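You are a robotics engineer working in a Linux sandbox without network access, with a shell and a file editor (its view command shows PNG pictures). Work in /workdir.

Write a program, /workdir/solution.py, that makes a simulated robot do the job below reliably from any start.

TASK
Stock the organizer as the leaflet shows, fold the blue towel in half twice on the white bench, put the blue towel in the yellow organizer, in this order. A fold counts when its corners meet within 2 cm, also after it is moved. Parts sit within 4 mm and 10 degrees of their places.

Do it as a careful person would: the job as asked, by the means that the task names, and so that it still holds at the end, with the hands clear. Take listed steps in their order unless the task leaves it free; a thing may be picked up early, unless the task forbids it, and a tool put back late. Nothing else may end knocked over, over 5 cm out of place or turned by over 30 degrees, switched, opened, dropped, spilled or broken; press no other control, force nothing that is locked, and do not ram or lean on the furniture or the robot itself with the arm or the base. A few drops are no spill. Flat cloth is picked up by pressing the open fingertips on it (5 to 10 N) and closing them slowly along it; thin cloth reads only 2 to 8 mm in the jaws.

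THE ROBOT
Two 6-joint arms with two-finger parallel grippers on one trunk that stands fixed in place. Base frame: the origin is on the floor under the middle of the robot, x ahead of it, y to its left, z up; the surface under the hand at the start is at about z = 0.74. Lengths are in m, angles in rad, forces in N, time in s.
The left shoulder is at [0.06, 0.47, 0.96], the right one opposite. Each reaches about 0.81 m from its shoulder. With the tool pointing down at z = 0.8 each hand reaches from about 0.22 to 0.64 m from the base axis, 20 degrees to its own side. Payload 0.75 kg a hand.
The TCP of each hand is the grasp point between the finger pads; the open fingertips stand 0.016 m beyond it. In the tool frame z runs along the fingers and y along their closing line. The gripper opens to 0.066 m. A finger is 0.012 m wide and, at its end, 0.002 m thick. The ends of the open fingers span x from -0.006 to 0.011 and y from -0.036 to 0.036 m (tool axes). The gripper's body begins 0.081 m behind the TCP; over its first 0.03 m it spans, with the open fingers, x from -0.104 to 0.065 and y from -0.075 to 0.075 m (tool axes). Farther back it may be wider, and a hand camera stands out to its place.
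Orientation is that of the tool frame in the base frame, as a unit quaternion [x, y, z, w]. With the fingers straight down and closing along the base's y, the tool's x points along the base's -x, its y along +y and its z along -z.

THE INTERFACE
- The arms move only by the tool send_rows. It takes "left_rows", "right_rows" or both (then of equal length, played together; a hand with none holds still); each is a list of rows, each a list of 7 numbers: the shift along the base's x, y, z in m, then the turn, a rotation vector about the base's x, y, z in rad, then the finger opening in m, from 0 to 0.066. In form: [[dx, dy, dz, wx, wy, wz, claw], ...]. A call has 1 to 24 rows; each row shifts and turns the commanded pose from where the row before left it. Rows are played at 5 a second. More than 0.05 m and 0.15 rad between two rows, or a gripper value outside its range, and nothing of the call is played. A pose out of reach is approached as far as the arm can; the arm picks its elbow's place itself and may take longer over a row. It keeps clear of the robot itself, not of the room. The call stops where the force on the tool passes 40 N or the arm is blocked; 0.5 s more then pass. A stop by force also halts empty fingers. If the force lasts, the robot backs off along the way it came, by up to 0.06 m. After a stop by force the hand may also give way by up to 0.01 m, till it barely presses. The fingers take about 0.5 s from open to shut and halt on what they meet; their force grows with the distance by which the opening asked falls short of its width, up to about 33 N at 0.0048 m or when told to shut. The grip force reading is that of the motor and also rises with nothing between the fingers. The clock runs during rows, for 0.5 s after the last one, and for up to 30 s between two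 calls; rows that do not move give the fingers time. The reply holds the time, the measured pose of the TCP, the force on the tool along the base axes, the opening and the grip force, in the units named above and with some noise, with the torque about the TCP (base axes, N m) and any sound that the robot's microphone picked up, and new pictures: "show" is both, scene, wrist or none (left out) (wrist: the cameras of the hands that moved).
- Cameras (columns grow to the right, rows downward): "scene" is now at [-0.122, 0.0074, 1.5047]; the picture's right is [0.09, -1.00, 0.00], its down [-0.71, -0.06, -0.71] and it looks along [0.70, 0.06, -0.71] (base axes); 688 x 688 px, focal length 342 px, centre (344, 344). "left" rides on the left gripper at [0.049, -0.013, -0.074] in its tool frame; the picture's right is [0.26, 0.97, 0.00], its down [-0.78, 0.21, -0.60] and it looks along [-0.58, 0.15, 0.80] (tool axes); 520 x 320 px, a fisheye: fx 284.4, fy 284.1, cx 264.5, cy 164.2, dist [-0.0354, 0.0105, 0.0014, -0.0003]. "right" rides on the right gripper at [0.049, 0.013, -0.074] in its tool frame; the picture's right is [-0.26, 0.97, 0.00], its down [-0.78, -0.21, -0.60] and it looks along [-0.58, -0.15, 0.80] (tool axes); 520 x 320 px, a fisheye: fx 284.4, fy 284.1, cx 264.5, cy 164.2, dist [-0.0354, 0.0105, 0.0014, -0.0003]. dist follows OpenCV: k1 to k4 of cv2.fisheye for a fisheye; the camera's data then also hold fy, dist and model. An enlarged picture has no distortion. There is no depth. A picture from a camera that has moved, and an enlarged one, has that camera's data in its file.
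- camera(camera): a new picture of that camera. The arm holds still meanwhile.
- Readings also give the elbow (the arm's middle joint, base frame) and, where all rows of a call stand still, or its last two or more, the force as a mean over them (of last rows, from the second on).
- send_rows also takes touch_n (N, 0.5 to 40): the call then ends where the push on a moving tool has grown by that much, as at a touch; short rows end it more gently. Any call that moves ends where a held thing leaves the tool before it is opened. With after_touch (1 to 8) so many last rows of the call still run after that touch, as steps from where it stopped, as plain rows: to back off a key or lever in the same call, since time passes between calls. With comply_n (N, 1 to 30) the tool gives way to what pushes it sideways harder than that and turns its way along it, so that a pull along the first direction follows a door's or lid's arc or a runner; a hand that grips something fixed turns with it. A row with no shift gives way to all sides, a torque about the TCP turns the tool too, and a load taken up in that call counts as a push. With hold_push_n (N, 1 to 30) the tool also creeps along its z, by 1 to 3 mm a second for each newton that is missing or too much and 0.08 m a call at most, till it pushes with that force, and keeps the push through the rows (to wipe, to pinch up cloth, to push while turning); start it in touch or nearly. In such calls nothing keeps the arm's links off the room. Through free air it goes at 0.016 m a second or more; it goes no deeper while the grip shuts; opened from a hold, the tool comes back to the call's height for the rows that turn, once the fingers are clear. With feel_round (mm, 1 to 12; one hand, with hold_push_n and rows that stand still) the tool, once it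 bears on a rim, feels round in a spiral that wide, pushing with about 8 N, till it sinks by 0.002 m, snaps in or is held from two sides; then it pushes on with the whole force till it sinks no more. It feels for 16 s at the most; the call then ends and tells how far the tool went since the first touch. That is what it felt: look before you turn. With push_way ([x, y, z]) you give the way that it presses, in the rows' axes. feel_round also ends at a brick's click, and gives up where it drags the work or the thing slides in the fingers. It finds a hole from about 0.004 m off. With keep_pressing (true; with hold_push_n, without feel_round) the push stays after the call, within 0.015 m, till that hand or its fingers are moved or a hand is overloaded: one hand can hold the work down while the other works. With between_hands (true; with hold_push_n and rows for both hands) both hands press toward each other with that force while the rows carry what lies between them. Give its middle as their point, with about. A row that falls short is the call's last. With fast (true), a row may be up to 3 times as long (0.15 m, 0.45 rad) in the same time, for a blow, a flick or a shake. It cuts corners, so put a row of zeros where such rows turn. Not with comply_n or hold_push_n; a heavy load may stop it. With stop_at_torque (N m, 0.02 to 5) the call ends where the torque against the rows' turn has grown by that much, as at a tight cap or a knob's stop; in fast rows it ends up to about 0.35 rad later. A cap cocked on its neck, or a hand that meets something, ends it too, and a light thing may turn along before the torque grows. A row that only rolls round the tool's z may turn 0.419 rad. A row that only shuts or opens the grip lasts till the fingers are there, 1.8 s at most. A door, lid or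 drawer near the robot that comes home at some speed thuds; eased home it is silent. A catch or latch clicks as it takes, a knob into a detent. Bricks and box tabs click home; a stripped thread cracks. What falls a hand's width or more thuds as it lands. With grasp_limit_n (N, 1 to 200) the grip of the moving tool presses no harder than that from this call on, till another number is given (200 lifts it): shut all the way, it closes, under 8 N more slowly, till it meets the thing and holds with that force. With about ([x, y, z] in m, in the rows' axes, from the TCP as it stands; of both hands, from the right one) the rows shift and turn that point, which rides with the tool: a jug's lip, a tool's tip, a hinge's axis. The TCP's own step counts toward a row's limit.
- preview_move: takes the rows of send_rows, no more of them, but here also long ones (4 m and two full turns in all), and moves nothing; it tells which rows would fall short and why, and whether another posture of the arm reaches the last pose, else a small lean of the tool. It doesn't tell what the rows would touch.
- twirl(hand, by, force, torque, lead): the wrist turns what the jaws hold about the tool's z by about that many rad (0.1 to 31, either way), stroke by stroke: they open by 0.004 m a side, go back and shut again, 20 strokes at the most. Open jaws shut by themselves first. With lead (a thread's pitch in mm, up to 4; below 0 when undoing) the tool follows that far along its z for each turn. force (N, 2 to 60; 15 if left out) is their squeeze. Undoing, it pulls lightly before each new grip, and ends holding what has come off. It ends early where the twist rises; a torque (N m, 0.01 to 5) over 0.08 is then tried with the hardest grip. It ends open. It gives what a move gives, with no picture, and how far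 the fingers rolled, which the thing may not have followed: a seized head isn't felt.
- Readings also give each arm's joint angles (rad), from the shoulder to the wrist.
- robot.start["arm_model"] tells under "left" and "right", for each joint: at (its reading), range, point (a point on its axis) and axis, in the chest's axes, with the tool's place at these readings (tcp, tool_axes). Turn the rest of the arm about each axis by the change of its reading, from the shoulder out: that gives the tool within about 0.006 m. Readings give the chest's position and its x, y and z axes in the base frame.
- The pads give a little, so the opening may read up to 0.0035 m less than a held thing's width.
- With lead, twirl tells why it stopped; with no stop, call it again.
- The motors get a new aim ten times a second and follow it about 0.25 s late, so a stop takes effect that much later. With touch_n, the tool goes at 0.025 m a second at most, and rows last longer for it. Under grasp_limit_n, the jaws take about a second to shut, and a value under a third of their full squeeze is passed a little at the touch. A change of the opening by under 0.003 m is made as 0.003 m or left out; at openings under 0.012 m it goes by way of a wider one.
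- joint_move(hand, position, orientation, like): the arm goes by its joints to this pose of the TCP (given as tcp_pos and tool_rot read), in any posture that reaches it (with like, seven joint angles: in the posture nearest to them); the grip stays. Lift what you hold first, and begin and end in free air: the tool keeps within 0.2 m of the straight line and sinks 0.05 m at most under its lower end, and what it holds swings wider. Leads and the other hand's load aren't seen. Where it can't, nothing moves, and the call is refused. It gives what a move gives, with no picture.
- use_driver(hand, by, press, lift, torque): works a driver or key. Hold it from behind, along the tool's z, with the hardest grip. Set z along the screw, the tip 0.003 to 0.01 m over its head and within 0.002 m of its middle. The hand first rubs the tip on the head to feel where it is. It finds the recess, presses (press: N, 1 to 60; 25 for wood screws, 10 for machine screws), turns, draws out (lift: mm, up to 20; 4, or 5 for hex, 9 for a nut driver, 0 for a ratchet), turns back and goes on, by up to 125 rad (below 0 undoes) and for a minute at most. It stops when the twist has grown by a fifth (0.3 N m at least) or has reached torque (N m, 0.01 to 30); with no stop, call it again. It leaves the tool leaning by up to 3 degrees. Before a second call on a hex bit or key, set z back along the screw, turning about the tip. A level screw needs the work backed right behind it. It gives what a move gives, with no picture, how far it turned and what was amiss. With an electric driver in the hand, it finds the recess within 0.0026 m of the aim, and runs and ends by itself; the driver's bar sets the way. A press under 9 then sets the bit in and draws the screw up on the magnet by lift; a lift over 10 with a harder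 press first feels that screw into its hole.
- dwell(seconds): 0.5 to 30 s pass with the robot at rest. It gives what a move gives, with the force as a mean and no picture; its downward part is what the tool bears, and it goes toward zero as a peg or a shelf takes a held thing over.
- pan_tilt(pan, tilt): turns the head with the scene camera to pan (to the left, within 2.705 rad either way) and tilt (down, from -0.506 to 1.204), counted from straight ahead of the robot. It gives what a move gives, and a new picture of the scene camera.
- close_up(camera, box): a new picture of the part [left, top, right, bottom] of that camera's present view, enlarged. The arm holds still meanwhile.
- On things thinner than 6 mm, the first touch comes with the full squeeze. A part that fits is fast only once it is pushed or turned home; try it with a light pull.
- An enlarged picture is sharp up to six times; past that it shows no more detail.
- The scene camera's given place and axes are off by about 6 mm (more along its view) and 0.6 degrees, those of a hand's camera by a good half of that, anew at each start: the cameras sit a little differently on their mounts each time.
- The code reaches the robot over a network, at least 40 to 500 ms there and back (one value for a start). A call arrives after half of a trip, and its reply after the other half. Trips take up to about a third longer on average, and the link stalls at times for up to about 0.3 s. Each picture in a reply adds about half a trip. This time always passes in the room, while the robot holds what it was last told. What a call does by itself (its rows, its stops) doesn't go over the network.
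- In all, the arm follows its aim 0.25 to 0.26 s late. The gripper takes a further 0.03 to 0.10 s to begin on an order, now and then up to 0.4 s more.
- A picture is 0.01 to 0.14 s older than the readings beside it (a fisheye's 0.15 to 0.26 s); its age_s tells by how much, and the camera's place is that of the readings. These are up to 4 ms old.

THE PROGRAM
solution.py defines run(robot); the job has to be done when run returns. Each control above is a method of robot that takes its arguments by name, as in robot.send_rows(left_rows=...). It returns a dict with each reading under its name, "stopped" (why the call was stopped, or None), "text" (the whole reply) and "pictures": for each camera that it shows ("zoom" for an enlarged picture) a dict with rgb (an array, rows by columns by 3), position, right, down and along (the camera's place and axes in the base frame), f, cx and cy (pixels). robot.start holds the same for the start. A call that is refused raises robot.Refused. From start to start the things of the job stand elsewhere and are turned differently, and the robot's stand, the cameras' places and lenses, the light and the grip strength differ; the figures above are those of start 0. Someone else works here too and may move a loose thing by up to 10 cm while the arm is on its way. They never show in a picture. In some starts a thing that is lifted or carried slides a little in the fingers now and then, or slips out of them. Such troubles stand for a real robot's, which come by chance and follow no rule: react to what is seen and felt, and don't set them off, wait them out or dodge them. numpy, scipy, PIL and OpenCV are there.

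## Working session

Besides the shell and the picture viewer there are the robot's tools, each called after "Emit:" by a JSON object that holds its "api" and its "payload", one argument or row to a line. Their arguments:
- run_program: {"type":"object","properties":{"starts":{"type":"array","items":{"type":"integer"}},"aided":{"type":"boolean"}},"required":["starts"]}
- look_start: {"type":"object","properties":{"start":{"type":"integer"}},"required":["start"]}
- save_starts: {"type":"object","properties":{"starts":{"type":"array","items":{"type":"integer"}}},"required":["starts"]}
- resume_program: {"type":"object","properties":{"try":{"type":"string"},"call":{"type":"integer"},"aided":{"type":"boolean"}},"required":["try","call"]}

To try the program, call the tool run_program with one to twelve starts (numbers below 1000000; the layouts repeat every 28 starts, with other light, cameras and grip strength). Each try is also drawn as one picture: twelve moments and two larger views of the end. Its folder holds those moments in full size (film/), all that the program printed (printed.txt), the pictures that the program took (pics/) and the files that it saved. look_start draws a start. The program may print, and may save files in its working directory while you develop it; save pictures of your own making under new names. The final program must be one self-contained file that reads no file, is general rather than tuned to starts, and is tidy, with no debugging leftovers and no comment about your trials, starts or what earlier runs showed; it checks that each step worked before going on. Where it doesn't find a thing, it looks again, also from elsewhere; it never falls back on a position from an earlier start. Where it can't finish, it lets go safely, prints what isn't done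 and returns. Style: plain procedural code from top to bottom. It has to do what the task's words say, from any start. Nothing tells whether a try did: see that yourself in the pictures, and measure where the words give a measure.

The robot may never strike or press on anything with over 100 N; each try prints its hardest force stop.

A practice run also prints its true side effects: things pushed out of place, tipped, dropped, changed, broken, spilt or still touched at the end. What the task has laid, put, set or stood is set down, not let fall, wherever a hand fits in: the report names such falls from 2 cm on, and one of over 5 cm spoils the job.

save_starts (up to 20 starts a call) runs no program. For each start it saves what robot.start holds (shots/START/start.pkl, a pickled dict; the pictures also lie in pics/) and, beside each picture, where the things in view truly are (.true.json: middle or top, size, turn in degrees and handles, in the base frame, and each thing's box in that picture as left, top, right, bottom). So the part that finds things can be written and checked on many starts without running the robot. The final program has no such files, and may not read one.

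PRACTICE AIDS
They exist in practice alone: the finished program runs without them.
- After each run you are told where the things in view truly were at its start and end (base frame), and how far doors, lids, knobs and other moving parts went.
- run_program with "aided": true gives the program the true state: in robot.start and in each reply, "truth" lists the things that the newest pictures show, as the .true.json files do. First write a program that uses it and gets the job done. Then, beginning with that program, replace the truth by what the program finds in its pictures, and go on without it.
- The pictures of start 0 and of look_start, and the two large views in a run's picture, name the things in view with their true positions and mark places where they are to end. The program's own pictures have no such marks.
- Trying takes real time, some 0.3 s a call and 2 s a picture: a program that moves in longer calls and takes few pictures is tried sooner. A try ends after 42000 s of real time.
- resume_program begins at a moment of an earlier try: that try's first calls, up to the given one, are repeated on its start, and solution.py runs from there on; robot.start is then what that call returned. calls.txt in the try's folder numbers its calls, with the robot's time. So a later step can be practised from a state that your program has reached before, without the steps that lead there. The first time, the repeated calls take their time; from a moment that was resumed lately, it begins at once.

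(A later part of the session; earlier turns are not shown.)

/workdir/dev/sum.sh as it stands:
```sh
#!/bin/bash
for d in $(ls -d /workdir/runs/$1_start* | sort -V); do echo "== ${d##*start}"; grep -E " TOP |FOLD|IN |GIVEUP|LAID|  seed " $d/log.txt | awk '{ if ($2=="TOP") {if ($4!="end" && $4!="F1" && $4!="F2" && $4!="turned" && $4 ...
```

Emit:
{"api": "run_program", "payload": {
  "starts": [0,1,3,4,6,7,8,9,13,21,23,24],
  "aided": true
}}

```text
start 0: the program ran to its end; ended at 912 s after 484 calls; force stops 13, the hardest at 40 N; side effects: shop towel is still touched; picture: runs/119_start0/film.png
truly, at the start (base frame, m): yellow organizer middle [0.462, 0.026, 0.755], turned -81.0 degrees; brass pipe nipple middle [0.318, -0.196, 0.759], turned -177.0 degrees; brass pipe nipple middle [0.632, -0.241, 0.765], turned 127.0 degrees; brass pipe nipple middle [0.553, -0.187, 0.772], turned 106.0 degrees; brass pipe nipple middle [0.576, -0.286, 0.778], turned -31.0 degrees; brass pipe nipple middle [0.661, -0.173, 0.784], turned -54.0 degrees; brass pipe nipple middle [0.438, -0.279, 0.791], turned -87.0 degrees; black pipe nipple middle [0.552, -0.35, 0.759], turned -84.0 degrees; black pipe nipple middle [0.343, -0.355, 0.765], turned -179.0 degrees; black pipe nipple middle [0.451, -0.177, 0.772], turned -65.0 degrees; black pipe nipple middle [0.296, -0.277, 0.778], turned 66.0 degrees; black pipe nipple middle [0.35, -0.257, 0.784], turned 119.0 degrees; black pipe nipple middle [0.504, -0.215, 0.791], turned 176.0 degrees; blue towel middle [0.475, 0.37, 0.755], its own corners [[0.439, 0.372, 0.741], [0.402, 0.289, 0.764], [0.508, 0.244, 0.741], [0.585, 0.468, 0.741]], 36% lying open; white bench top [0.595, 0.215, 0.74], turned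 -90.0 degrees; yellow organizer top [0.516, 0.034, 0.744], turned -81.0 degrees
truly, at the end (base frame, m): yellow organizer middle [0.498, -0.233, 0.755], turned -83.0 degrees; brass pipe nipple middle [0.32, -0.244, 0.75], turned 176.0 degrees; brass pipe nipple middle [0.649, -0.353, 0.765], turned 131.0 degrees; brass pipe nipple middle [0.596, -0.36, 0.778], turned -18.0 degrees; brass pipe nipple middle [0.671, -0.195, 0.784], turned -31.0 degrees; brass pipe nipple middle [0.451, -0.378, 0.791], turned -90.0 degrees; black pipe nipple middle [0.553, -0.368, 0.759], turned -93.0 degrees; black pipe nipple middle [0.476, -0.378, 0.772], turned -67.0 degrees; black pipe nipple middle [0.296, -0.277, 0.778], turned 66.0 degrees; black pipe nipple middle [0.369, -0.391, 0.784], turned 131.0 degrees; black pipe nipple middle [0.525, -0.372, 0.791], turned 172.0 degrees; blue towel middle [0.298, -0.038, 1.159], its own corners [[0.278, -0.033, 1.021], [0.345, -0.043, 1.097], [0.341, -0.04, 1.092], [0.322, -0.048, 1.089]], 13% lying open; white bench top [0.595, 0.215, 0.74], turned -90.0 degrees; yellow organizer top [0.553, -0.226, 0.744], turned -83.0 degrees; hose cap middle [0.31, -0.68, 0.748], turned -90.0 degrees; hose cap middle [0.4, -0.675, 0.748], turned -90.0 degrees

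start 1: the program ran to its end; ended at 911 s after 447 calls; force stops 1, the hardest at 40 N; side effects: shop towel is still touched; picture: runs/119_start1/film.png
truly, at the start (base frame, m): yellow organizer middle [0.446, -0.05, 0.755], turned -85.0 degrees; brass pipe nipple middle [0.336, -0.472, 0.759], turned 51.0 degrees; brass pipe nipple middle [0.516, -0.472, 0.765], turned -138.0 degrees; brass pipe nipple middle [0.331, -0.346, 0.772], turned -148.0 degrees; brass pipe nipple middle [0.554, -0.382, 0.778], turned -109.0 degrees; brass pipe nipple middle [0.467, -0.331, 0.784], turned -79.0 degrees; brass pipe nipple middle [0.523, -0.337, 0.791], turned -104.0 degrees; black pipe nipple middle [0.323, -0.417, 0.759], turned 140.0 degrees; black pipe nipple middle [0.461, -0.405, 0.765], turned -107.0 degrees; black pipe nipple middle [0.614, -0.409, 0.772], turned -130.0 degrees; black pipe nipple middle [0.602, -0.286, 0.778], turned -171.0 degrees; black pipe nipple middle [0.404, -0.255, 0.784], turned 164.0 degrees; black pipe nipple middle [0.399, -0.379, 0.791], turned -154.0 degrees; blue towel middle [0.504, 0.28, 0.757], its own corners [[0.467, 0.289, 0.741], [0.41, 0.219, 0.771], [0.48, 0.223, 0.769], [0.613, 0.371, 0.741]], 29% lying open; white bench top [0.595, 0.115, 0.74], turned -90.0 degrees; yellow organizer top [0.501, -0.045, 0.744], turned -85.0 degrees
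truly, at the end (base frame, m): yellow organizer middle [0.466, -0.229, 0.755], turned -84.0 degrees; brass pipe nipple middle [0.336, -0.472, 0.759], turned 51.0 degrees; brass pipe nipple middle [0.516, -0.472, 0.765], turned -138.0 degrees; brass pipe nipple middle [0.335, -0.383, 0.772], turned -145.0 degrees; brass pipe nipple middle [0.471, -0.368, 0.784], turned -76.0 degrees; black pipe nipple middle [0.323, -0.417, 0.759], turned 140.0 degrees; black pipe nipple middle [0.461, -0.405, 0.765], turned -107.0 degrees; black pipe nipple middle [0.614, -0.409, 0.772], turned -130.0 degrees; black pipe nipple middle [0.611, -0.356, 0.778], turned -172.0 degrees; black pipe nipple middle [0.421, -0.376, 0.784], turned 154.0 degrees; black pipe nipple middle [0.396, -0.386, 0.791], turned -160.0 degrees; blue towel middle [0.453, 0.145, 0.742], its own corners [[0.327, -0.025, 0.741], [0.576, -0.02, 0.741], [0.577, 0.309, 0.75], [0.333, 0.311, 0.741]], 88% lying open; white bench top [0.595, 0.115, 0.74], turned -90.0 degrees; yellow organizer top [0.52, -0.223, 0.744], turned -84.0 degrees; leaflet middle [0.778, -0.191, 0.873], turned -98.0 degrees

start 3: the program ran to its end; ended at 912 s after 487 calls; force stops 6, the hardest at 45 N; side effects: shop towel is still touched; picture: runs/119_start3/film.png
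truly, at the start (base frame, m): yellow organizer middle [0.454, 0.026, 0.755], turned -97.0 degrees; brass pipe nipple middle [0.612, -0.342, 0.759], turned -51.0 degrees; brass pipe nipple middle [0.526, -0.206, 0.765], turned -89.0 degrees; brass pipe nipple middle [0.437, -0.463, 0.772], turned 41.0 degrees; brass pipe nipple middle [0.469, -0.266, 0.778], turned -14.0 degrees; brass pipe nipple middle [0.562, -0.349, 0.784], turned -77.0 degrees; brass pipe nipple middle [0.322, -0.283, 0.791], turned -83.0 degrees; black pipe nipple middle [0.282, -0.424, 0.759], turned -104.0 degrees; black pipe nipple middle [0.622, -0.466, 0.765], turned -30.0 degrees; black pipe nipple middle [0.497, -0.489, 0.772], turned 43.0 degrees; black pipe nipple middle [0.578, -0.289, 0.778], turned 92.0 degrees; black pipe nipple middle [0.479, -0.374, 0.784], turned -3.0 degrees; black pipe nipple middle [0.708, -0.415, 0.791], turned 74.0 degrees; blue towel middle [0.442, 0.368, 0.759], its own corners [[0.412, 0.346, 0.741], [0.407, 0.279, 0.771], [0.415, 0.29, 0.766], [0.477, 0.482, 0.741]], 27% lying open; white bench top [0.595, 0.115, 0.74], turned -90.0 degrees; yellow organizer top [0.508, 0.019, 0.744], turned -97.0 degrees
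truly, at the end (base frame, m): yellow organizer middle [0.457, -0.175, 0.755], turned -90.0 degrees; brass pipe nipple middle [0.612, -0.342, 0.759], turned -51.0 degrees; brass pipe nipple middle [0.437, -0.463, 0.772], turned 41.0 degrees; brass pipe nipple middle [0.47, -0.324, 0.778], turned -17.0 degrees; brass pipe nipple middle [0.562, -0.349, 0.784], turned -77.0 degrees; brass pipe nipple middle [0.322, -0.323, 0.791], turned -78.0 degrees; black pipe nipple middle [0.282, -0.424, 0.759], turned -104.0 degrees; black pipe nipple middle [0.622, -0.466, 0.765], turned -30.0 degrees; black pipe nipple middle [0.497, -0.489, 0.772], turned 43.0 degrees; black pipe nipple middle [0.579, -0.327, 0.778], turned 89.0 degrees; black pipe nipple middle [0.479, -0.374, 0.784], turned -3.0 degrees; black pipe nipple middle [0.708, -0.415, 0.791], turned 74.0 degrees; blue towel middle [0.372, 0.173, 0.743], its own corners [[0.296, 0.003, 0.753], [0.319, 0.024, 0.741], [0.329, 0.339, 0.741], [0.288, 0.316, 0.751]], 53% lying open; white bench top [0.595, 0.115, 0.74], turned -90.0 degrees; yellow organizer top [0.512, -0.175, 0.744], turned -90.0 degrees; aerator middle [0.405, 0.985, 0.749], turned -90.0 degrees

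start 4: the program ran to its end; ended at 910 s after 438 calls; force stops 0; side effects: shop towel is still touched; picture: runs/119_start4/film.png
truly, at the start (base frame, m): yellow organizer middle [0.461, -0.116, 0.755], turned -77.0 degrees; brass pipe nipple middle [0.355, -0.426, 0.759], turned -150.0 degrees; brass pipe nipple middle [0.473, -0.485, 0.765], turned -69.0 degrees; brass pipe nipple middle [0.483, -0.543, 0.772], turned 27.0 degrees; brass pipe nipple middle [0.467, -0.326, 0.778], turned -135.0 degrees; brass pipe nipple middle [0.417, -0.4, 0.784], turned -84.0 degrees; brass pipe nipple middle [0.46, -0.404, 0.791], turned -114.0 degrees; black pipe nipple middle [0.606, -0.369, 0.759], turned -52.0 degrees; black pipe nipple middle [0.307, -0.377, 0.765], turned 61.0 degrees; black pipe nipple middle [0.297, -0.431, 0.772], turned -125.0 degrees; black pipe nipple middle [0.533, -0.572, 0.778], turned -158.0 degrees; black pipe nipple middle [0.301, -0.547, 0.784], turned -127.0 degrees; black pipe nipple middle [0.285, -0.485, 0.791], turned -60.0 degrees; blue towel middle [0.546, 0.248, 0.757], its own corners [[0.511, 0.255, 0.741], [0.455, 0.204, 0.759], [0.48, 0.204, 0.758], [0.665, 0.303, 0.741]], 30% lying open; white bench top [0.595, 0.015, 0.74], turned -90.0 degrees; yellow organizer top [0.515, -0.103, 0.744], turned -77.0 degrees
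truly, at the end (base frame, m): yellow organizer middle [0.474, -0.206, 0.755], turned -87.0 degrees; brass pipe nipple middle [0.355, -0.426, 0.759], turned -150.0 degrees; brass pipe nipple middle [0.467, -0.345, 0.778], turned -132.0 degrees; brass pipe nipple middle [0.417, -0.4, 0.784], turned -84.0 degrees; brass pipe nipple middle [0.46, -0.404, 0.791], turned -114.0 degrees; black pipe nipple middle [0.606, -0.369, 0.759], turned -52.0 degrees; black pipe nipple middle [0.307, -0.377, 0.765], turned 61.0 degrees; black pipe nipple middle [0.297, -0.431, 0.772], turned -125.0 degrees; black pipe nipple middle [0.533, -0.572, 0.778], turned -158.0 degrees; black pipe nipple middle [0.301, -0.547, 0.784], turned -127.0 degrees; black pipe nipple middle [0.285, -0.485, 0.791], turned -60.0 degrees; blue towel middle [0.471, 0.153, 0.743], its own corners [[0.307, 0.303, 0.741], [0.538, 0.317, 0.743], [0.563, 0.004, 0.772], [0.37, -0.026, 0.747]], 81% lying open; white bench top [0.595, 0.015, 0.74], turned -90.0 degrees; yellow organizer top [0.529, -0.204, 0.744], turned -87.0 degrees; leaflet middle [0.793, -0.164, 0.873], turned -95.0 degrees

start 6: the program ran to its end; ended at 911 s after 404 calls; force stops 0; side effects: shop towel is still touched; picture: runs/119_start6/film.png
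truly, at the start (base frame, m): yellow organizer middle [0.545, 0.011, 0.755], turned 4.0 degrees; brass pipe nipple middle [0.48, -0.306, 0.759], turned -107.0 degrees; brass pipe nipple middle [0.571, -0.476, 0.765], turned 33.0 degrees; brass pipe nipple middle [0.42, -0.244, 0.772], turned 158.0 degrees; brass pipe nipple middle [0.664, -0.391, 0.778], turned -115.0 degrees; brass pipe nipple middle [0.544, -0.302, 0.784], turned -59.0 degrees; brass pipe nipple middle [0.573, -0.247, 0.791], turned -77.0 degrees; black pipe nipple middle [0.694, -0.209, 0.759], turned 169.0 degrees; black pipe nipple middle [0.39, -0.454, 0.765], turned 31.0 degrees; black pipe nipple middle [0.612, -0.393, 0.772], turned -93.0 degrees; black pipe nipple middle [0.657, -0.459, 0.778], turned -100.0 degrees; black pipe nipple middle [0.497, -0.37, 0.784], turned 50.0 degrees; black pipe nipple middle [0.487, -0.462, 0.791], turned -159.0 degrees; blue towel middle [0.6, 0.361, 0.758], its own corners [[0.577, 0.347, 0.741], [0.552, 0.28, 0.76], [0.653, 0.236, 0.741], [0.686, 0.464, 0.741]], 31% lying open; white bench top [0.695, 0.115, 0.74], turned -90.0 degrees; yellow organizer top [0.541, 0.066, 0.744], turned 4.0 degrees
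truly, at the end (base frame, m): yellow organizer middle [0.508, -0.237, 0.755], turned 3.0 degrees; blue towel middle [0.394, 0.139, 0.945], its own corners [[0.394, -0.032, 0.819], [0.38, 0.01, 1.085], [0.391, 0.303, 1.085], [0.391, 0.294, 0.793]], 16% lying open; white bench top [0.695, 0.115, 0.74], turned -90.0 degrees

start 7: the program ran to its end; ended at 914 s after 465 calls; force stops 0; side effects: shop towel is still touched; picture: runs/119_start7/film.png
truly, at the start (base frame, m): yellow organizer middle [0.514, 0.013, 0.755], turned -59.0 degrees; brass pipe nipple middle [0.39, -0.431, 0.759], turned -79.0 degrees; brass pipe nipple middle [0.627, -0.418, 0.765], turned -92.0 degrees; brass pipe nipple middle [0.658, -0.353, 0.772], turned 11.0 degrees; brass pipe nipple middle [0.317, -0.402, 0.778], turned -113.0 degrees; brass pipe nipple middle [0.546, -0.348, 0.784], turned -71.0 degrees; brass pipe nipple middle [0.603, -0.295, 0.791], turned -93.0 degrees; black pipe nipple middle [0.33, -0.281, 0.759], turned -46.0 degrees; black pipe nipple middle [0.455, -0.307, 0.765], turned 80.0 degrees; black pipe nipple middle [0.506, -0.253, 0.772], turned -53.0 degrees; black pipe nipple middle [0.413, -0.247, 0.778], turned 46.0 degrees; black pipe nipple middle [0.685, -0.255, 0.784], turned 71.0 degrees; black pipe nipple middle [0.376, -0.366, 0.791], turned -1.0 degrees; blue towel middle [0.542, 0.415, 0.759], its own corners [[0.508, 0.411, 0.741], [0.472, 0.345, 0.779], [0.486, 0.354, 0.769], [0.66, 0.499, 0.741]], 28% lying open; white bench top [0.645, 0.165, 0.74], turned -90.0 degrees; yellow organizer top [0.561, 0.041, 0.744], turned -59.0 degrees
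truly, at the end (base frame, m): yellow organizer middle [0.573, -0.186, 0.755], turned -81.0 degrees; blue towel middle [0.521, 0.22, 0.744], its own corners [[0.58, 0.013, 0.757], [0.377, 0.184, 0.752], [0.577, 0.386, 0.762], [0.404, 0.266, 0.755]], 54% lying open; white bench top [0.645, 0.165, 0.74], turned -90.0 degrees; yellow organizer top [0.628, -0.177, 0.744], turned -81.0 degrees; leaflet middle [0.853, -0.128, 0.873], turned -89.0 degrees

start 8: the program ran to its end; ended at 916 s after 433 calls; force stops 2, the hardest at 40 N; side effects: shop towel is still touched; picture: runs/119_start8/film.png
truly, at the start (base frame, m): yellow organizer middle [0.463, 0.069, 0.755], turned -90.0 degrees; brass pipe nipple middle [0.351, -0.344, 0.759], turned -5.0 degrees; brass pipe nipple middle [0.392, -0.268, 0.765], turned 15.0 degrees; brass pipe nipple middle [0.575, -0.324, 0.772], turned -14.0 degrees; brass pipe nipple middle [0.585, -0.185, 0.778], turned -59.0 degrees; brass pipe nipple middle [0.66, -0.266, 0.784], turned -92.0 degrees; brass pipe nipple middle [0.402, -0.135, 0.791], turned -70.0 degrees; black pipe nipple middle [0.542, -0.383, 0.759], turned -26.0 degrees; black pipe nipple middle [0.44, -0.207, 0.765], turned 59.0 degrees; black pipe nipple middle [0.319, -0.215, 0.772], turned -148.0 degrees; black pipe nipple middle [0.31, -0.29, 0.778], turned -125.0 degrees; black pipe nipple middle [0.387, -0.215, 0.784], turned 111.0 degrees; black pipe nipple middle [0.578, -0.233, 0.791], turned -139.0 degrees; blue towel middle [0.55, 0.379, 0.755], its own corners [[0.518, 0.353, 0.741], [0.513, 0.286, 0.771], [0.61, 0.261, 0.741], [0.599, 0.508, 0.741]], 34% lying open; white bench top [0.595, 0.215, 0.74], turned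 -90.0 degrees; yellow organizer top [0.518, 0.069, 0.744], turned -90.0 degrees
truly, at the end (base frame, m): yellow organizer middle [0.471, -0.217, 0.755], turned -89.0 degrees; brass pipe nipple middle [0.352, -0.358, 0.759], turned -4.0 degrees; brass pipe nipple middle [0.4, -0.364, 0.765], turned 13.0 degrees; brass pipe nipple middle [0.576, -0.379, 0.772], turned -11.0 degrees; brass pipe nipple middle [0.599, -0.353, 0.778], turned -55.0 degrees; brass pipe nipple middle [0.419, -0.356, 0.791], turned -77.0 degrees; black pipe nipple middle [0.542, -0.383, 0.759], turned -26.0 degrees; black pipe nipple middle [0.328, -0.361, 0.772], turned -138.0 degrees; black pipe nipple middle [0.295, -0.33, 0.778], turned -157.0 degrees; black pipe nipple middle [0.377, -0.36, 0.784], turned 96.0 degrees; black pipe nipple middle [0.576, -0.356, 0.791], turned -169.0 degrees; blue towel middle [0.404, 0.089, 0.744], its own corners [[0.279, 0.176, 0.755], [0.283, 0.174, 0.741], [0.552, 0.154, 0.741], [0.546, 0.154, 0.742]], 47% lying open; white bench top [0.595, 0.215, 0.74], turned -90.0 degrees; yellow organizer top [0.526, -0.216, 0.744], turned -89.0 degrees; leaflet middle [0.774, 0.016, 0.873], turned -92.0 degrees

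start 9: the program ran to its end; ended at 928 s after 447 calls; force stops 2, the hardest at 40 N; side effects: none; picture: runs/119_start9/film.png
truly, at the start (base frame, m): yellow organizer middle [0.57, 0.001, 0.755], turned -18.0 degrees; brass pipe nipple middle [0.788, -0.383, 0.759], turned -65.0 degrees; brass pipe nipple middle [0.569, -0.362, 0.765], turned 12.0 degrees; brass pipe nipple middle [0.57, -0.409, 0.772], turned -169.0 degrees; brass pipe nipple middle [0.44, -0.252, 0.778], turned 138.0 degrees; brass pipe nipple middle [0.658, -0.392, 0.784], turned -126.0 degrees; brass pipe nipple middle [0.497, -0.302, 0.791], turned -124.0 degrees; black pipe nipple middle [0.505, -0.496, 0.759], turned -163.0 degrees; black pipe nipple middle [0.493, -0.236, 0.765], turned 21.0 degrees; black pipe nipple middle [0.426, -0.348, 0.772], turned -81.0 degrees; black pipe nipple middle [0.725, -0.25, 0.778], turned 43.0 degrees; black pipe nipple middle [0.658, -0.45, 0.784], turned 101.0 degrees; black pipe nipple middle [0.617, -0.306, 0.791], turned -48.0 degrees; blue towel middle [0.629, 0.343, 0.758], its own corners [[0.595, 0.339, 0.741], [0.569, 0.258, 0.757], [0.699, 0.232, 0.741], [0.683, 0.446, 0.741]], 30% lying open; white bench top [0.695, 0.115, 0.74], turned -90.0 degrees; yellow organizer top [0.588, 0.053, 0.744], turned -18.0 degrees
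truly, at the end (base frame, m): yellow organizer middle [0.528, -0.27, 0.755], turned 6.0 degrees; brass pipe nipple middle [0.788, -0.383, 0.759], turned -65.0 degrees; brass pipe nipple middle [0.455, -0.456, 0.778], turned 131.0 degrees; brass pipe nipple middle [0.515, -0.449, 0.791], turned -116.0 degrees; black pipe nipple middle [0.505, -0.496, 0.759], turned -163.0 degrees; black pipe nipple middle [0.491, -0.455, 0.765], turned -26.0 degrees; black pipe nipple middle [0.43, -0.462, 0.772], turned -116.0 degrees; black pipe nipple middle [0.725, -0.25, 0.778], turned 43.0 degrees; black pipe nipple middle [0.657, -0.453, 0.784], turned 100.0 degrees; black pipe nipple middle [0.628, -0.438, 0.791], turned -69.0 degrees; blue towel middle [0.513, -0.205, 0.748], its own corners [[0.579, -0.126, 0.745], [0.576, -0.126, 0.753], [0.574, -0.123, 0.756], [0.577, -0.123, 0.758]], 26% lying open; white bench top [0.695, 0.115, 0.74], turned -90.0 degrees; hose cap middle [0.41, -0.78, 0.748], turned -90.0 degrees; hose cap middle [0.5, -0.775, 0.748], turned -90.0 degrees

start 13: the program ran to its end; ended at 912 s after 435 calls; force stops 2, the hardest at 40 N; side effects: shop towel is still touched; picture: runs/119_start13/film.png
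truly, at the start (base frame, m): yellow organizer middle [0.549, 0.05, 0.755], turned -84.0 degrees; brass pipe nipple middle [0.365, -0.392, 0.759], turned 3.0 degrees; brass pipe nipple middle [0.513, -0.13, 0.765], turned 133.0 degrees; brass pipe nipple middle [0.49, -0.4, 0.772], turned 91.0 degrees; brass pipe nipple middle [0.671, -0.443, 0.778], turned -31.0 degrees; brass pipe nipple middle [0.747, -0.384, 0.784], turned -51.0 degrees; brass pipe nipple middle [0.493, -0.27, 0.791], turned -124.0 degrees; black pipe nipple middle [0.406, -0.346, 0.759], turned -92.0 degrees; black pipe nipple middle [0.545, -0.246, 0.765], turned -73.0 degrees; black pipe nipple middle [0.44, -0.393, 0.772], turned 69.0 degrees; black pipe nipple middle [0.525, -0.454, 0.778], turned -175.0 degrees; black pipe nipple middle [0.716, -0.496, 0.784], turned 145.0 degrees; black pipe nipple middle [0.569, -0.393, 0.791], turned 28.0 degrees; blue towel middle [0.618, 0.348, 0.758], its own corners [[0.585, 0.332, 0.741], [0.546, 0.269, 0.761], [0.642, 0.233, 0.741], [0.716, 0.42, 0.741]], 31% lying open; white bench top [0.695, 0.115, 0.74], turned -90.0 degrees; yellow organizer top [0.604, 0.056, 0.744], turned -84.0 degrees
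truly, at the end (base frame, m): yellow organizer middle [0.597, -0.259, 0.755], turned -71.0 degrees; brass pipe nipple middle [0.365, -0.392, 0.759], turned 3.0 degrees; brass pipe nipple middle [0.557, -0.419, 0.765], turned 89.0 degrees; brass pipe nipple middle [0.504, -0.437, 0.772], turned 89.0 degrees; brass pipe nipple middle [0.671, -0.443, 0.778], turned -31.0 degrees; brass pipe nipple middle [0.747, -0.384, 0.784], turned -51.0 degrees; brass pipe nipple middle [0.534, -0.427, 0.791], turned -132.0 degrees; black pipe nipple middle [0.406, -0.346, 0.759], turned -92.0 degrees; black pipe nipple middle [0.597, -0.408, 0.765], turned -84.0 degrees; black pipe nipple middle [0.44, -0.393, 0.772], turned 69.0 degrees; black pipe nipple middle [0.525, -0.454, 0.778], turned -175.0 degrees; black pipe nipple middle [0.716, -0.496, 0.784], turned 145.0 degrees; black pipe nipple middle [0.579, -0.427, 0.791], turned 26.0 degrees; blue towel middle [0.431, 0.037, 0.748], its own corners [[0.323, 0.046, 0.725], [0.328, 0.008, 0.716], [0.393, 0.148, 0.752], [0.396, 0.141, 0.741]], 31% lying open; white bench top [0.695, 0.115, 0.74], turned -90.0 degrees; yellow organizer top [0.649, -0.241, 0.744], turned -71.0 degrees

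start 21: the program ran to its end; ended at 909 s after 470 calls; force stops 2, the hardest at 40 N; side effects: nip brass on the floor; shop towel is still touched; picture: runs/119_start21/film.png
truly, at the start (base frame, m): yellow organizer middle [0.551, 0.069, 0.755], turned -87.0 degrees; brass pipe nipple middle [0.459, -0.17, 0.759], turned 138.0 degrees; brass pipe nipple middle [0.537, -0.349, 0.765], turned 120.0 degrees; brass pipe nipple middle [0.504, -0.218, 0.772], turned 123.0 degrees; brass pipe nipple middle [0.396, -0.277, 0.778], turned 5.0 degrees; brass pipe nipple middle [0.624, -0.3, 0.784], turned -90.0 degrees; brass pipe nipple middle [0.6, -0.208, 0.791], turned -80.0 degrees; black pipe nipple middle [0.713, -0.266, 0.759], turned 172.0 degrees; black pipe nipple middle [0.656, -0.213, 0.765], turned -73.0 degrees; black pipe nipple middle [0.634, -0.15, 0.772], turned 49.0 degrees; black pipe nipple middle [0.603, -0.356, 0.778], turned -128.0 degrees; black pipe nipple middle [0.496, -0.281, 0.784], turned -35.0 degrees; black pipe nipple middle [0.436, -0.335, 0.791], turned 64.0 degrees; blue towel middle [0.541, 0.403, 0.767], its own corners [[0.524, 0.402, 0.741], [0.476, 0.335, 0.762], [0.484, 0.338, 0.763], [0.579, 0.498, 0.741]], 19% lying open; white bench top [0.695, 0.215, 0.74], turned -90.0 degrees; yellow organizer top [0.606, 0.073, 0.744], turned -87.0 degrees
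truly, at the end (base frame, m): yellow organizer middle [0.583, -0.269, 0.755], turned -67.0 degrees; brass pipe nipple middle [0.247, -0.411, 0.011], turned 179.0 degrees; blue towel middle [0.454, 0.144, 0.795], its own corners [[0.414, 0.236, 0.948], [0.48, 0.193, 0.751], [0.405, 0.05, 0.761], [0.477, 0.121, 0.741]], 18% lying open; white bench top [0.695, 0.215, 0.74], turned -90.0 degrees

start 23: the program ran to its end; ended at 910 s after 474 calls; force stops 1, the hardest at 40 N; side effects: shop towel is still touched; picture: runs/119_start23/film.png
truly, at the start (base frame, m): yellow organizer middle [0.513, -0.088, 0.755], turned -9.0 degrees; brass pipe nipple middle [0.446, -0.528, 0.759], turned -12.0 degrees; brass pipe nipple middle [0.487, -0.492, 0.765], turned 7.0 degrees; brass pipe nipple middle [0.614, -0.506, 0.772], turned 166.0 degrees; brass pipe nipple middle [0.395, -0.448, 0.778], turned -91.0 degrees; brass pipe nipple middle [0.507, -0.45, 0.784], turned -54.0 degrees; brass pipe nipple middle [0.435, -0.374, 0.791], turned -74.0 degrees; black pipe nipple middle [0.63, -0.369, 0.759], turned -26.0 degrees; black pipe nipple middle [0.539, -0.572, 0.765], turned 89.0 degrees; black pipe nipple middle [0.557, -0.481, 0.772], turned -109.0 degrees; black pipe nipple middle [0.474, -0.584, 0.778], turned 1.0 degrees; black pipe nipple middle [0.297, -0.368, 0.784], turned -14.0 degrees; black pipe nipple middle [0.375, -0.304, 0.791], turned -94.0 degrees; blue towel middle [0.504, 0.175, 0.758], its own corners [[0.471, 0.185, 0.741], [0.41, 0.114, 0.774], [0.471, 0.126, 0.769], [0.606, 0.26, 0.741]], 29% lying open; white bench top [0.595, 0.015, 0.74], turned -90.0 degrees; yellow organizer top [0.522, -0.033, 0.744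], turned -9.0 degrees
truly, at the end (base frame, m): yellow organizer middle [0.495, -0.267, 0.755], turned 7.0 degrees; brass pipe nipple middle [0.487, -0.492, 0.765], turned 7.0 degrees; brass pipe nipple middle [0.398, -0.455, 0.778], turned -88.0 degrees; brass pipe nipple middle [0.507, -0.45, 0.784], turned -54.0 degrees; black pipe nipple middle [0.641, -0.429, 0.759], turned -29.0 degrees; black pipe nipple middle [0.539, -0.572, 0.765], turned 89.0 degrees; black pipe nipple middle [0.557, -0.481, 0.772], turned -109.0 degrees; black pipe nipple middle [0.474, -0.584, 0.778], turned 1.0 degrees; black pipe nipple middle [0.297, -0.368, 0.784], turned -14.0 degrees; black pipe nipple middle [0.374, -0.446, 0.791], turned -133.0 degrees; blue towel middle [0.443, 0.164, 0.742], its own corners [[0.547, 0.345, 0.741], [0.299, 0.315, 0.741], [0.339, -0.017, 0.747], [0.572, 0.029, 0.753]], 87% lying open; white bench top [0.595, 0.015, 0.74], turned -90.0 degrees; leaflet middle [0.803, -0.138, 0.873], turned -92.0 degrees

start 24: the program ran to its end; ended at 913 s after 464 calls; force stops 0; side effects: shop towel is still touched; picture: runs/119_start24/film.png
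truly, at the start (base frame, m): yellow organizer middle [0.429, -0.008, 0.755], turned -86.0 degrees; brass pipe nipple middle [0.32, -0.368, 0.759], turned -78.0 degrees; brass pipe nipple middle [0.329, -0.413, 0.765], turned 70.0 degrees; brass pipe nipple middle [0.268, -0.325, 0.772], turned -122.0 degrees; brass pipe nipple middle [0.41, -0.272, 0.778], turned -138.0 degrees; brass pipe nipple middle [0.51, -0.363, 0.784], turned -56.0 degrees; brass pipe nipple middle [0.334, -0.273, 0.791], turned -104.0 degrees; black pipe nipple middle [0.356, -0.465, 0.759], turned -126.0 degrees; black pipe nipple middle [0.385, -0.405, 0.765], turned 13.0 degrees; black pipe nipple middle [0.411, -0.21, 0.772], turned 101.0 degrees; black pipe nipple middle [0.572, -0.377, 0.778], turned -107.0 degrees; black pipe nipple middle [0.294, -0.224, 0.784], turned -126.0 degrees; black pipe nipple middle [0.586, -0.214, 0.791], turned -108.0 degrees; blue towel middle [0.409, 0.237, 0.755], its own corners [[0.368, 0.234, 0.741], [0.315, 0.178, 0.764], [0.418, 0.12, 0.742], [0.54, 0.298, 0.741]], 35% lying open; white bench top [0.545, 0.065, 0.74], turned -90.0 degrees; yellow organizer top [0.484, -0.004, 0.744], turned -86.0 degrees
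truly, at the end (base frame, m): yellow organizer middle [0.44, -0.234, 0.755], turned -92.0 degrees; brass pipe nipple middle [0.315, -0.378, 0.759], turned -88.0 degrees; brass pipe nipple middle [0.329, -0.413, 0.765], turned 70.0 degrees; brass pipe nipple middle [0.262, -0.336, 0.772], turned -136.0 degrees; brass pipe nipple middle [0.397, -0.371, 0.778], turned -160.0 degrees; brass pipe nipple middle [0.509, -0.374, 0.784], turned -58.0 degrees; brass pipe nipple middle [0.333, -0.369, 0.791], turned -104.0 degrees; black pipe nipple middle [0.356, -0.465, 0.759], turned -126.0 degrees; black pipe nipple middle [0.385, -0.405, 0.765], turned 13.0 degrees; black pipe nipple middle [0.421, -0.374, 0.772], turned 104.0 degrees; black pipe nipple middle [0.568, -0.384, 0.778], turned -114.0 degrees; black pipe nipple middle [0.291, -0.37, 0.784], turned -124.0 degrees; black pipe nipple middle [0.594, -0.379, 0.791], turned -106.0 degrees; blue towel middle [0.32, -0.047, 1.091], its own corners [[0.285, -0.013, 1.191], [0.29, -0.026, 1.158], [0.284, -0.012, 1.184], [0.298, 0.014, 0.941]], 9% lying open; white bench top [0.545, 0.065, 0.74], turned -90.0 degrees; yellow organizer top [0.495, -0.235, 0.744], turned -92.0 degrees
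```

```bash
cd /workdir; bash dev/sum.sh 119
```

```text
== 0
0:drag0.00@27 1:pair0.41@58 2:fold@124 L1-/[7] [F1 True] seed[-2] 5:hang0.00@219 8:fold@334 L1-/[6] [F1 True] seed[-16] L2-/7 [F2 8 True] 12:staged@476 [IN True True 7] 14:hang0.00@506 21:hang0.00@704 22:hang0.00@722 23:hang0.00@726 [GIVEUP time limit ] 
== 1
0:drag0.00@25 1:drag0.18@57 2:pair0.67@90 3:fold@150 L1-/[9] [F1 True] seed[-13] L2-/21 [F2 20 False] 7:hang0.00@272 10:pair0.95@395 11:fold@461 L1-/[14] [F1 True] seed[-17] L2-/127 [F2 127 False] 15:hang0.00@582 18:hang0.14@691 21:pair0.27@811 22:fold@881 [GIVEUP time limit ] 
== 3
0:drag0.00@25 1:drag0.13@56 2:drag0.00@89 3:pair0.34@113 4:fold@164 L1-/[8] [F1 True] seed[-14] L2-/51 [F2 48 False] 9:hang0.00@284 12:drag0.09@412 13:pair0.75@442 14:pair0.63@500 15:fold@560 L1-/[66] [F1 False] 17:pair0.96@598 18:pair0.91@649 19:fold@714 L1-/[46] [F1 False] 21:pair0.98@751 22:pair0.58@798 23:fold@859 L1-/[43] [F1 False] 25:pair0.20@899 [GIVEUP time limit ] 
== 4
0:drag0.00@25 1:drag0.18@61 2:drag0.00@95 3:pair0.29@125 4:pair0.72@192 5:hang0.39@255 7:pair0.33@324 8:fold@379 L1-/[7] [F1 True] seed[-13] L2-/157 [F2 162 False] 12:hang0.00@500 15:pair0.34@618 16:fold@676 L1-/[5] [F1 True] seed[-14] L2-/19 [F2 20 False] 20:hang0.00@799 [GIVEUP time limit ] 
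== 6
0:drag0.00@28 1:pair0.23@59 2:drag0.07@124 3:drag0.00@157 4:hang0.00@192 7:fold@311 8:fold@343 9:pull0.00@380 10:drag0.00@396 11:fold@421 L1-/[9] [F1 False] 13:pair0.21@463 14:drag0.00@525 15:drag0.00@572 16:hang0.00@600 18:drag0.00@687 19:pull0.00@716 20:drag0.00@731 21:pair0.26@762 23:pair0.46@873 [GIVEUP time limit ] 
== 7
0:drag0.00@49 1:pair0.30@77 2:fold@139 L1-/[17] [F1 False] 4:pair0.49@178 5:fold@228 L1-/[44] [F1 False] 7:pair0.85@268 8:fold@338 L1-/[20] [F1 False] 10:pair0.62@375 11:fold@441 L1-/[29] [F1 False] 13:pair0.50@482 14:drag0.12@536 15:pair0.35@570 16:fold@623 L1-/[12] [F1 True] seed[-18] 19:hang0.00@724 21:drag0.20@792 22:drag0.00@823 23:hang0.06@854 [GIVEUP time limit ] 
== 8
0:drag0.00@40 1:pair0.34@82 2:drag0.21@154 3:drag0.10@186 4:pair0.17@215 5:pair0.65@272 6:pair0.40@332 7:fold@389 L1-/[13] [F1 True] seed[-22] L2-/173 [F2 173 False] 11:hang0.00@500 14:pair0.40@615 15:drag0.00@680 16:pull0.11@716 17:pair0.63@732 18:pair0.26@786 19:fold@836 L1-/[15] [F1 True] [GIVEUP time limit ] 
== 9
0:drag0.00@30 1:pair0.34@68 2:fold@136 L1-/[7] [F1 True] seed[-15] L2-/24 [F2 23 False] 6:hang0.00@257 8:hang0.15@330 11:pull0.00@445 12:fold@460 L1-/[16] [F1 True] seed[-19] 15:pair0.41@581 16:hang0.18@601 19:pair0.45@683 20:fold@754 L1-/[13] [F1 True] seed[-11] L2-/13 [F2 14 True] 24:staged@893 [IN True True 13] 
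== 13
0:drag0.00@70 1:pair0.29@103 2:fold@162 L1-/[8] [F1 True] seed[-2] 5:hang0.00@263 8:pull0.11@385 9:pair0.62@401 10:fold@452 L1-/[6] [F1 True] seed[-17] L2-/13 [F2 13 True] 14:staged@600 [IN True True 14] 16:hang0.00@633 19:fold@773 L1-/[5] [F1 True] seed[-17] L2-/170 [F2 170 False] 23:hang0.00@892 [GIVEUP time limit ] 
== 21
0:drag0.00@76 1:pair0.23@109 2:drag0.06@178 3:drag0.00@204 4:pair0.41@233 5:hang0.37@292 8:drag0.27@408 9:hang0.06@428 12:pull0.00@538 13:fold@552 L1-/[14] [F1 False] 15:pair0.55@590 16:hang0.17@641 19:fold@762 L1-/[14] [F1 True] seed[-14] L2-/39 [F2 41 False] 23:hang0.00@875 [GIVEUP time limit ] 
== 23
0:drag0.07@26 1:drag0.18@60 2:drag0.00@91 3:pair0.36@118 4:fold@166 L1-/[6] [F1 True] seed[-14] L2-/23 [F2 23 False] 8:hang0.00@275 11:pair0.37@374 12:fold@425 L1-/[8] [F1 True] seed[-16] L2-/23 [F2 23 False] 16:hang0.00@531 18:hang0.19@586 21:drag0.21@664 22:drag0.00@687 23:pair0.21@715 24:pair0.31@774 25:pair0.40@833 26:fold@890 [GIVEUP time limit ] 
== 24
0:drag0.15@27 1:pair0.37@58 2:fold@120 L1-/[13] [F1 True] seed[-15] L2-/31 [F2 33 False] 6:hang0.00@235 9:fold@356 L1-/[32] [F1 True] seed[-14] L2-/108 [F2 108 False] 13:hang0.00@473 18:pair0.28@636 19:pair0.35@705 20:fold@764 L1-/[25] [F1 True] seed[-18] L2-/43 [F2 44 False] 24:hang0.00@878 [GIVEUP time limit ] 
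```

```bash
cd /workdir; for r in 115 117 118 119; do for d in $(ls -d runs/${r}_start* 2>/dev/null | sort -V); do grep -E "middle 2|LAID 2|  seed|gathered|FOLD1|  first" $d/log.txt | awk -v s=${d##*/} '$2=="FOLD1"{f=$0} $2=="first"{fi=$0} $2=="seed"{sd=$0} $2=="gathered"{g=$0} $2=="middle"{m=$0} $2=="LAID"{print s, m; print "      ", g; print "      ", $0}' | cut -c1-220; done; done
```

```text
118_start10 280    middle 2 [-4, -21, 3] [-2, 23, 4] [0.26, 0.72] [102] [146] [0.0031, 0.0036]
       280   gathered low 292 top 287 near[1,3,1] far[-4,3,1]
       291 LAID 2 [8] MAX 14 0-1[0,0,1] 0-2[-4,-6,4] 1-2[-4,-6,3] 3-2[7,3,0] 0-3[-11,-9,4] 1-3[-11,-9,3] [104] [109]
118_start12 467    middle 2 [-1, -21, 4] [-1, 22, 3] [0.26, 0.6] [124] [167] [0.0024, 0.0031]
       467   gathered low 250 top 245 near[7,-1,14] far[2,2,2]
       478 LAID 2 [25] MAX 84 2-0[21,-62,0] 3-0[14,8,11] 2-1[8,14,0] [132] [130]
118_start12 467    middle 2 [-1, -21, 4] [-1, 22, 3] [0.26, 0.6] [124] [167] [0.0024, 0.0031]
       467   gathered low 250 top 245 near[7,-1,14] far[2,2,2]
       488 LAID 2 [20] MAX 86 2-0[-1,-57,0] 3-0[13,3,6] 2-1[8,23,0] 3-2[14,60,6] [128] [130]
118_start12 467    middle 2 [-1, -21, 4] [-1, 22, 3] [0.26, 0.6] [124] [167] [0.0024, 0.0031]
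       467   gathered low 250 top 245 near[7,-1,14] far[2,2,2]
       498 LAID 2 [34] MAX 81 1-0[-3,-61,0] 2-0[5,-40,0] 3-0[19,17,10] 2-1[8,21,0] 3-2[14,57,10] [126] [130]
118_start12 724    middle 2 [-3, -20, 4] [2, 23, 3] [0.26, 0.6] [123] [166] [0.0032, 0.0037]
       724   gathered low 251 top 248 near[-2,2,4] far[-5,0,2]
       734 LAID 2 [2] MAX 11 1-0[-1,-4,1] 2-0[-2,-1,5] 2-1[-1,3,4] 0-3[-7,-1,1] 1-3[-8,-5,2] 2-3[-9,-2,6] [129] [129]
118_start18 637    middle 2 [-3, -21, 4] [1, 21, 3] [0.26, 0.6] [123] [165] [0.0062, 0.005]
       637   gathered low 247 top 240 near[0,2,10] far[-7,-1,2]
       648 LAID 2 [11] MAX 12 0-1[-6,1,11] 2-1[-9,-1,1] 3-1[-7,-2,3] 0-2[3,2,10] 3-2[2,-1,2] 0-3[1,3,8] [125] [128]
118_start19 637    middle 2 [-2, -21, 4] [-4, 18, 3] [0.26, 0.72] [105] [144] [0.0049, 0.0101]
       637   gathered low 293 top 283 near[6,2,-1] far[-4,2,0]
       648 LAID 2 [27] MAX 31 1-0[17,7,3] 2-0[-1,-14,5] 3-0[-5,-16,5] 2-1[-18,-21,2] 3-1[-22,-23,2] 3-2[-4,-2,0] [101] [107]
118_start19 637    middle 2 [-2, -21, 4] [-4, 18, 3] [0.26, 0.72] [105] [144] [0.0049, 0.0101]
       637   gathered low 293 top 283 near[6,2,-1] far[-4,2,0]
       660 LAID 2 [28] MAX 31 1-0[19,5,4] 2-0[-1,-14,4] 3-0[-5,-15,3] 2-1[-20,-19,0] 1-3[24,20,1] 2-3[4,1,1] [104] [107]
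118_start19 637    middle 2 [-2, -21, 4] [-4, 18, 3] [0.26, 0.72] [105] [144] [0.0049, 0.0101]
       637   gathered low 293 top 283 near[6,2,-1] far[-4,2,0]
       671 LAID 2 [27] MAX 31 1-0[19,5,4] 2-0[-1,-13,4] 3-0[-5,-15,4] 2-1[-20,-18,0] 3-1[-24,-20,0] 3-2[-4,-2,0] [104] [107]
118_start19 968    middle 2 [-4, -16, 4] [-2, 16, 2] [0.26, 0.72] [116] [148] [0.0026, 0.0044]
       968   gathered low 289 top 279 near[5,8,-2] far[-6,3,1]
       980 LAID 2 [35] MAX 48 1-0[-12,-45,13] 2-0[-21,-23,0] 3-0[-6,-13,4] 1-2[9,-22,13] 3-2[15,10,4] 1-3[-6,-32,9] [110] [111]
118_start27 900    middle 2 [-2, -18, 4] [3, 19, 3] [0.26, 0.6] [128] [165] [0.0028, 0.0063]
       900   gathered low 251 top 241 near[11,0,10] far[1,-1,2]
       910 LAID 2 [6] MAX 15 3-0[6,-6,13] 0-1[-2,3,1] 2-1[7,4,0] 3-1[4,-3,14] 0-2[-9,-1,1] 3-2[-3,-7,14] [123] [128]
119_start0 436    middle 2 [-2, -17, 1] [7, 20, 3] [0.26, 0.6] [127] [163] [0.0032, 0.0037]
       436   gathered low 253 top 254 near[1,3,1] far[2,1,2]
       448 LAID 2 - MAX 7 1-0[-6,0,5] 2-0[-6,0,3] 3-0[-4,-1,1] 1-2[0,0,2] 1-3[-2,1,4] 2-3[-2,1,2] [126] [126]
119_start1 252    middle 2 [-4, -18, 3] [-1, 21, 2] [0.26, 0.6] [122] [161] [0.0042, 0.0027]
       252   gathered low 265 top 223 near[-3,2,5] far[-45,11,3]
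       264 LAID 2 - MAX 21 1-0[21,4,1] 2-0[15,7,6] 2-1[-6,3,5] 0-3[-15,-2,1] 1-3[6,2,2] 2-3[0,5,7] [121] [124]
119_start1 562    middle 2 [-4, -20, 3] [1, 22, 2] [0.26, 0.6] [119] [161] [0.0023, 0.0049]
       562   gathered low 252 top 240 near[0,1,3] far[-12,-3,13]
       574 LAID 2 - MAX 127 0-1[-7,1,4] 3-2[-1,-14,0] [119] [124]
119_start3 265    middle 2 [0, -21, 4] [-4, 20, 3] [0.34, 0.64] [106] [146] [0.0035, 0.0048]
       265   gathered low 291 top 264 near[23,18,3] far[-4,2,1]
       276 LAID 2 - MAX 51 0-1[33,39,7] 2-1[29,35,6] 3-1[29,32,4] 0-2[4,4,1] 0-3[4,7,3] 2-3[0,3,2] [108] [109]
119_start4 479    middle 2 [-2, -20, 4] [-4, 18, 3] [0.34, 0.64] [108] [147] [0.0022, 0.0024]
       479   gathered low 284 top 301 near[-4,-3,1] far[13,-2,-1]
       491 LAID 2 - MAX 157 1-0[30,36,14] 2-0[-21,24,0] 1-2[51,12,14] [107] [110]
119_start4 778    middle 2 [-2, -20, 4] [-3, 18, 3] [0.34, 0.64] [107] [144] [0.0032, 0.0056]
       778   gathered low 290 top 282 near[4,1,-1] far[-4,1,1]
       790 LAID 2 - MAX 19 1-0[-3,-2,0] 0-2[-1,-7,8] 1-2[-4,-9,8] 3-2[6,-19,0] 0-3[-7,12,8] 1-3[-10,10,8] [102] [107]
119_start8 480    middle 2 [-3, -20, 1] [4, 17, 1] [0.26, 0.6] [128] [165] [0.0021, 0.0018]
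       480   gathered low 256 top 245 near[-5,6,4] far[-16,0,10]
       492 LAID 2 - MAX 173 2-3[3,13,1] [128] [128]
119_start9 236    middle 2 [-8, -18, 3] [-3, 18, 3] [0.36, 0.64] [106] [143] [0.004, 0.0031]
       236   gathered low 295 top 292 near[-2,1,5] far[-5,0,2]
       249 LAID 2 - MAX 24 0-1[0,3,6] 0-2[3,-15,7] 1-2[3,-18,1] 0-3[-9,-19,11] 1-3[-9,-22,5] 2-3[-12,-4,4] [104] [106]
119_start9 850    middle 2 [-8, -16, 3] [0, 21, 2] [0.34, 0.64] [103] [141] [0.006, 0.0044]
       850   gathered low 288 top 285 near[7,4,1] far[3,0,9]
       863 LAID 2 - MAX 13 1-0[-2,-4,8] 2-0[-6,-6,10] 3-0[-1,-2,10] 2-1[-4,-2,2] 3-1[1,2,2] 3-2[5,4,0] [102] [104]
119_start13 558    middle 2 [-6, -18, 2] [3, 17, 3] [0.26, 0.6] [131] [165] [0.0067, 0.0042]
       558   gathered low 255 top 254 near[0,-3,2] far[-1,1,4]
       571 LAID 2 - MAX 13 1-0[-10,-7,5] 2-0[-11,-6,3] 3-0[-6,-5,2] 1-2[1,-1,2] 1-3[-4,-2,3] 2-3[-5,-1,1] [130] [128]
119_start13 871    middle 2 [-11, -17, 1] [6, 21, 3] [0.26, 0.6] [124] [165] [0.0022, 0.0024]
       871   gathered low 244 top 239 near[7,3,0] far[1,-2,1]
       884 LAID 2 - MAX 170 0-1[-6,39,8] 3-2[15,0,2] [127] [128]
119_start21 856    middle 2 [-8, -18, 4] [6, 19, 3] [0.26, 0.6] [125] [163] [0.0045, 0.0034]
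       856   gathered low 243 top 255 near[5,-9,0] far[17,-10,2]
       867 LAID 2 - MAX 39 1-0[38,8,4] 2-0[14,4,0] 3-0[11,-4,0] 1-2[24,4,4] 3-2[-3,-8,0] 1-3[27,12,4] [124] [126]
119_start23 256    middle 2 [-5, -17, 1] [-4, 18, 3] [0.26, 0.72] [111] [146] [0.0037, 0.0025]
       256   gathered low 292 top 271 near[12,10,2] far[-9,2,1]
       267 LAID 2 - MAX 23 0-1[8,14,1] 0-2[18,15,2] 1-2[10,1,1] 0-3[6,10,3] 1-3[-2,-4,2] 2-3[-12,-5,1] [105] [109]
119_start23 512    middle 2 [-4, -15, 2] [-1, 19, 3] [0.26, 0.72] [114] [149] [0.0037, 0.0074]
       512   gathered low 290 top 287 near[-1,6,4] far[-4,0,3]
       523 LAID 2 - MAX 23 1-0[6,0,0] 2-0[1,-12,17] 3-0[1,-19,13] 2-1[-5,-12,17] 3-1[-5,-19,13] 2-3[0,7,4] [107] [112]
119_start24 215    middle 2 [-4, -17, 3] [-1, 21, 3] [0.26, 0.72] [105] [144] [0.0036, 0.0106]
       215   gathered low 295 top 279 near[8,2,12] far[-8,4,-1]
       227 LAID 2 - MAX 31 0-1[5,0,11] 0-2[-2,-13,13] 1-2[-7,-13,2] 3-2[22,0,0] 0-3[-24,-13,13] 1-3[-29,-13,2] [108] [107]
119_start24 453    middle 2 [-2, -17, 3] [-4, 17, 3] [0.26, 0.72] [103] [137] [0.0043, 0.0048]
       453   gathered low 265 top 273 near[3,6,7] far[8,31,0]
       465 LAID 2 - MAX 108 1-2[35,-12,2] 3-2[-2,0,1] 1-3[37,-12,1] [101] [100]
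119_start24 859    middle 2 [-3, -16, 3] [-2, 20, 3] [0.26, 0.72] [98] [134] [0.0048, 0.0113]
       859   gathered low 284 top 267 near[15,33,-2] far[-3,3,0]
       870 LAID 2 - MAX 43 0-1[6,34,3] 0-2[10,-3,11] 1-2[4,-37,8] 0-3[-11,-5,12] 1-3[-17,-39,9] 2-3[-21,-2,1] [96] [97]
```

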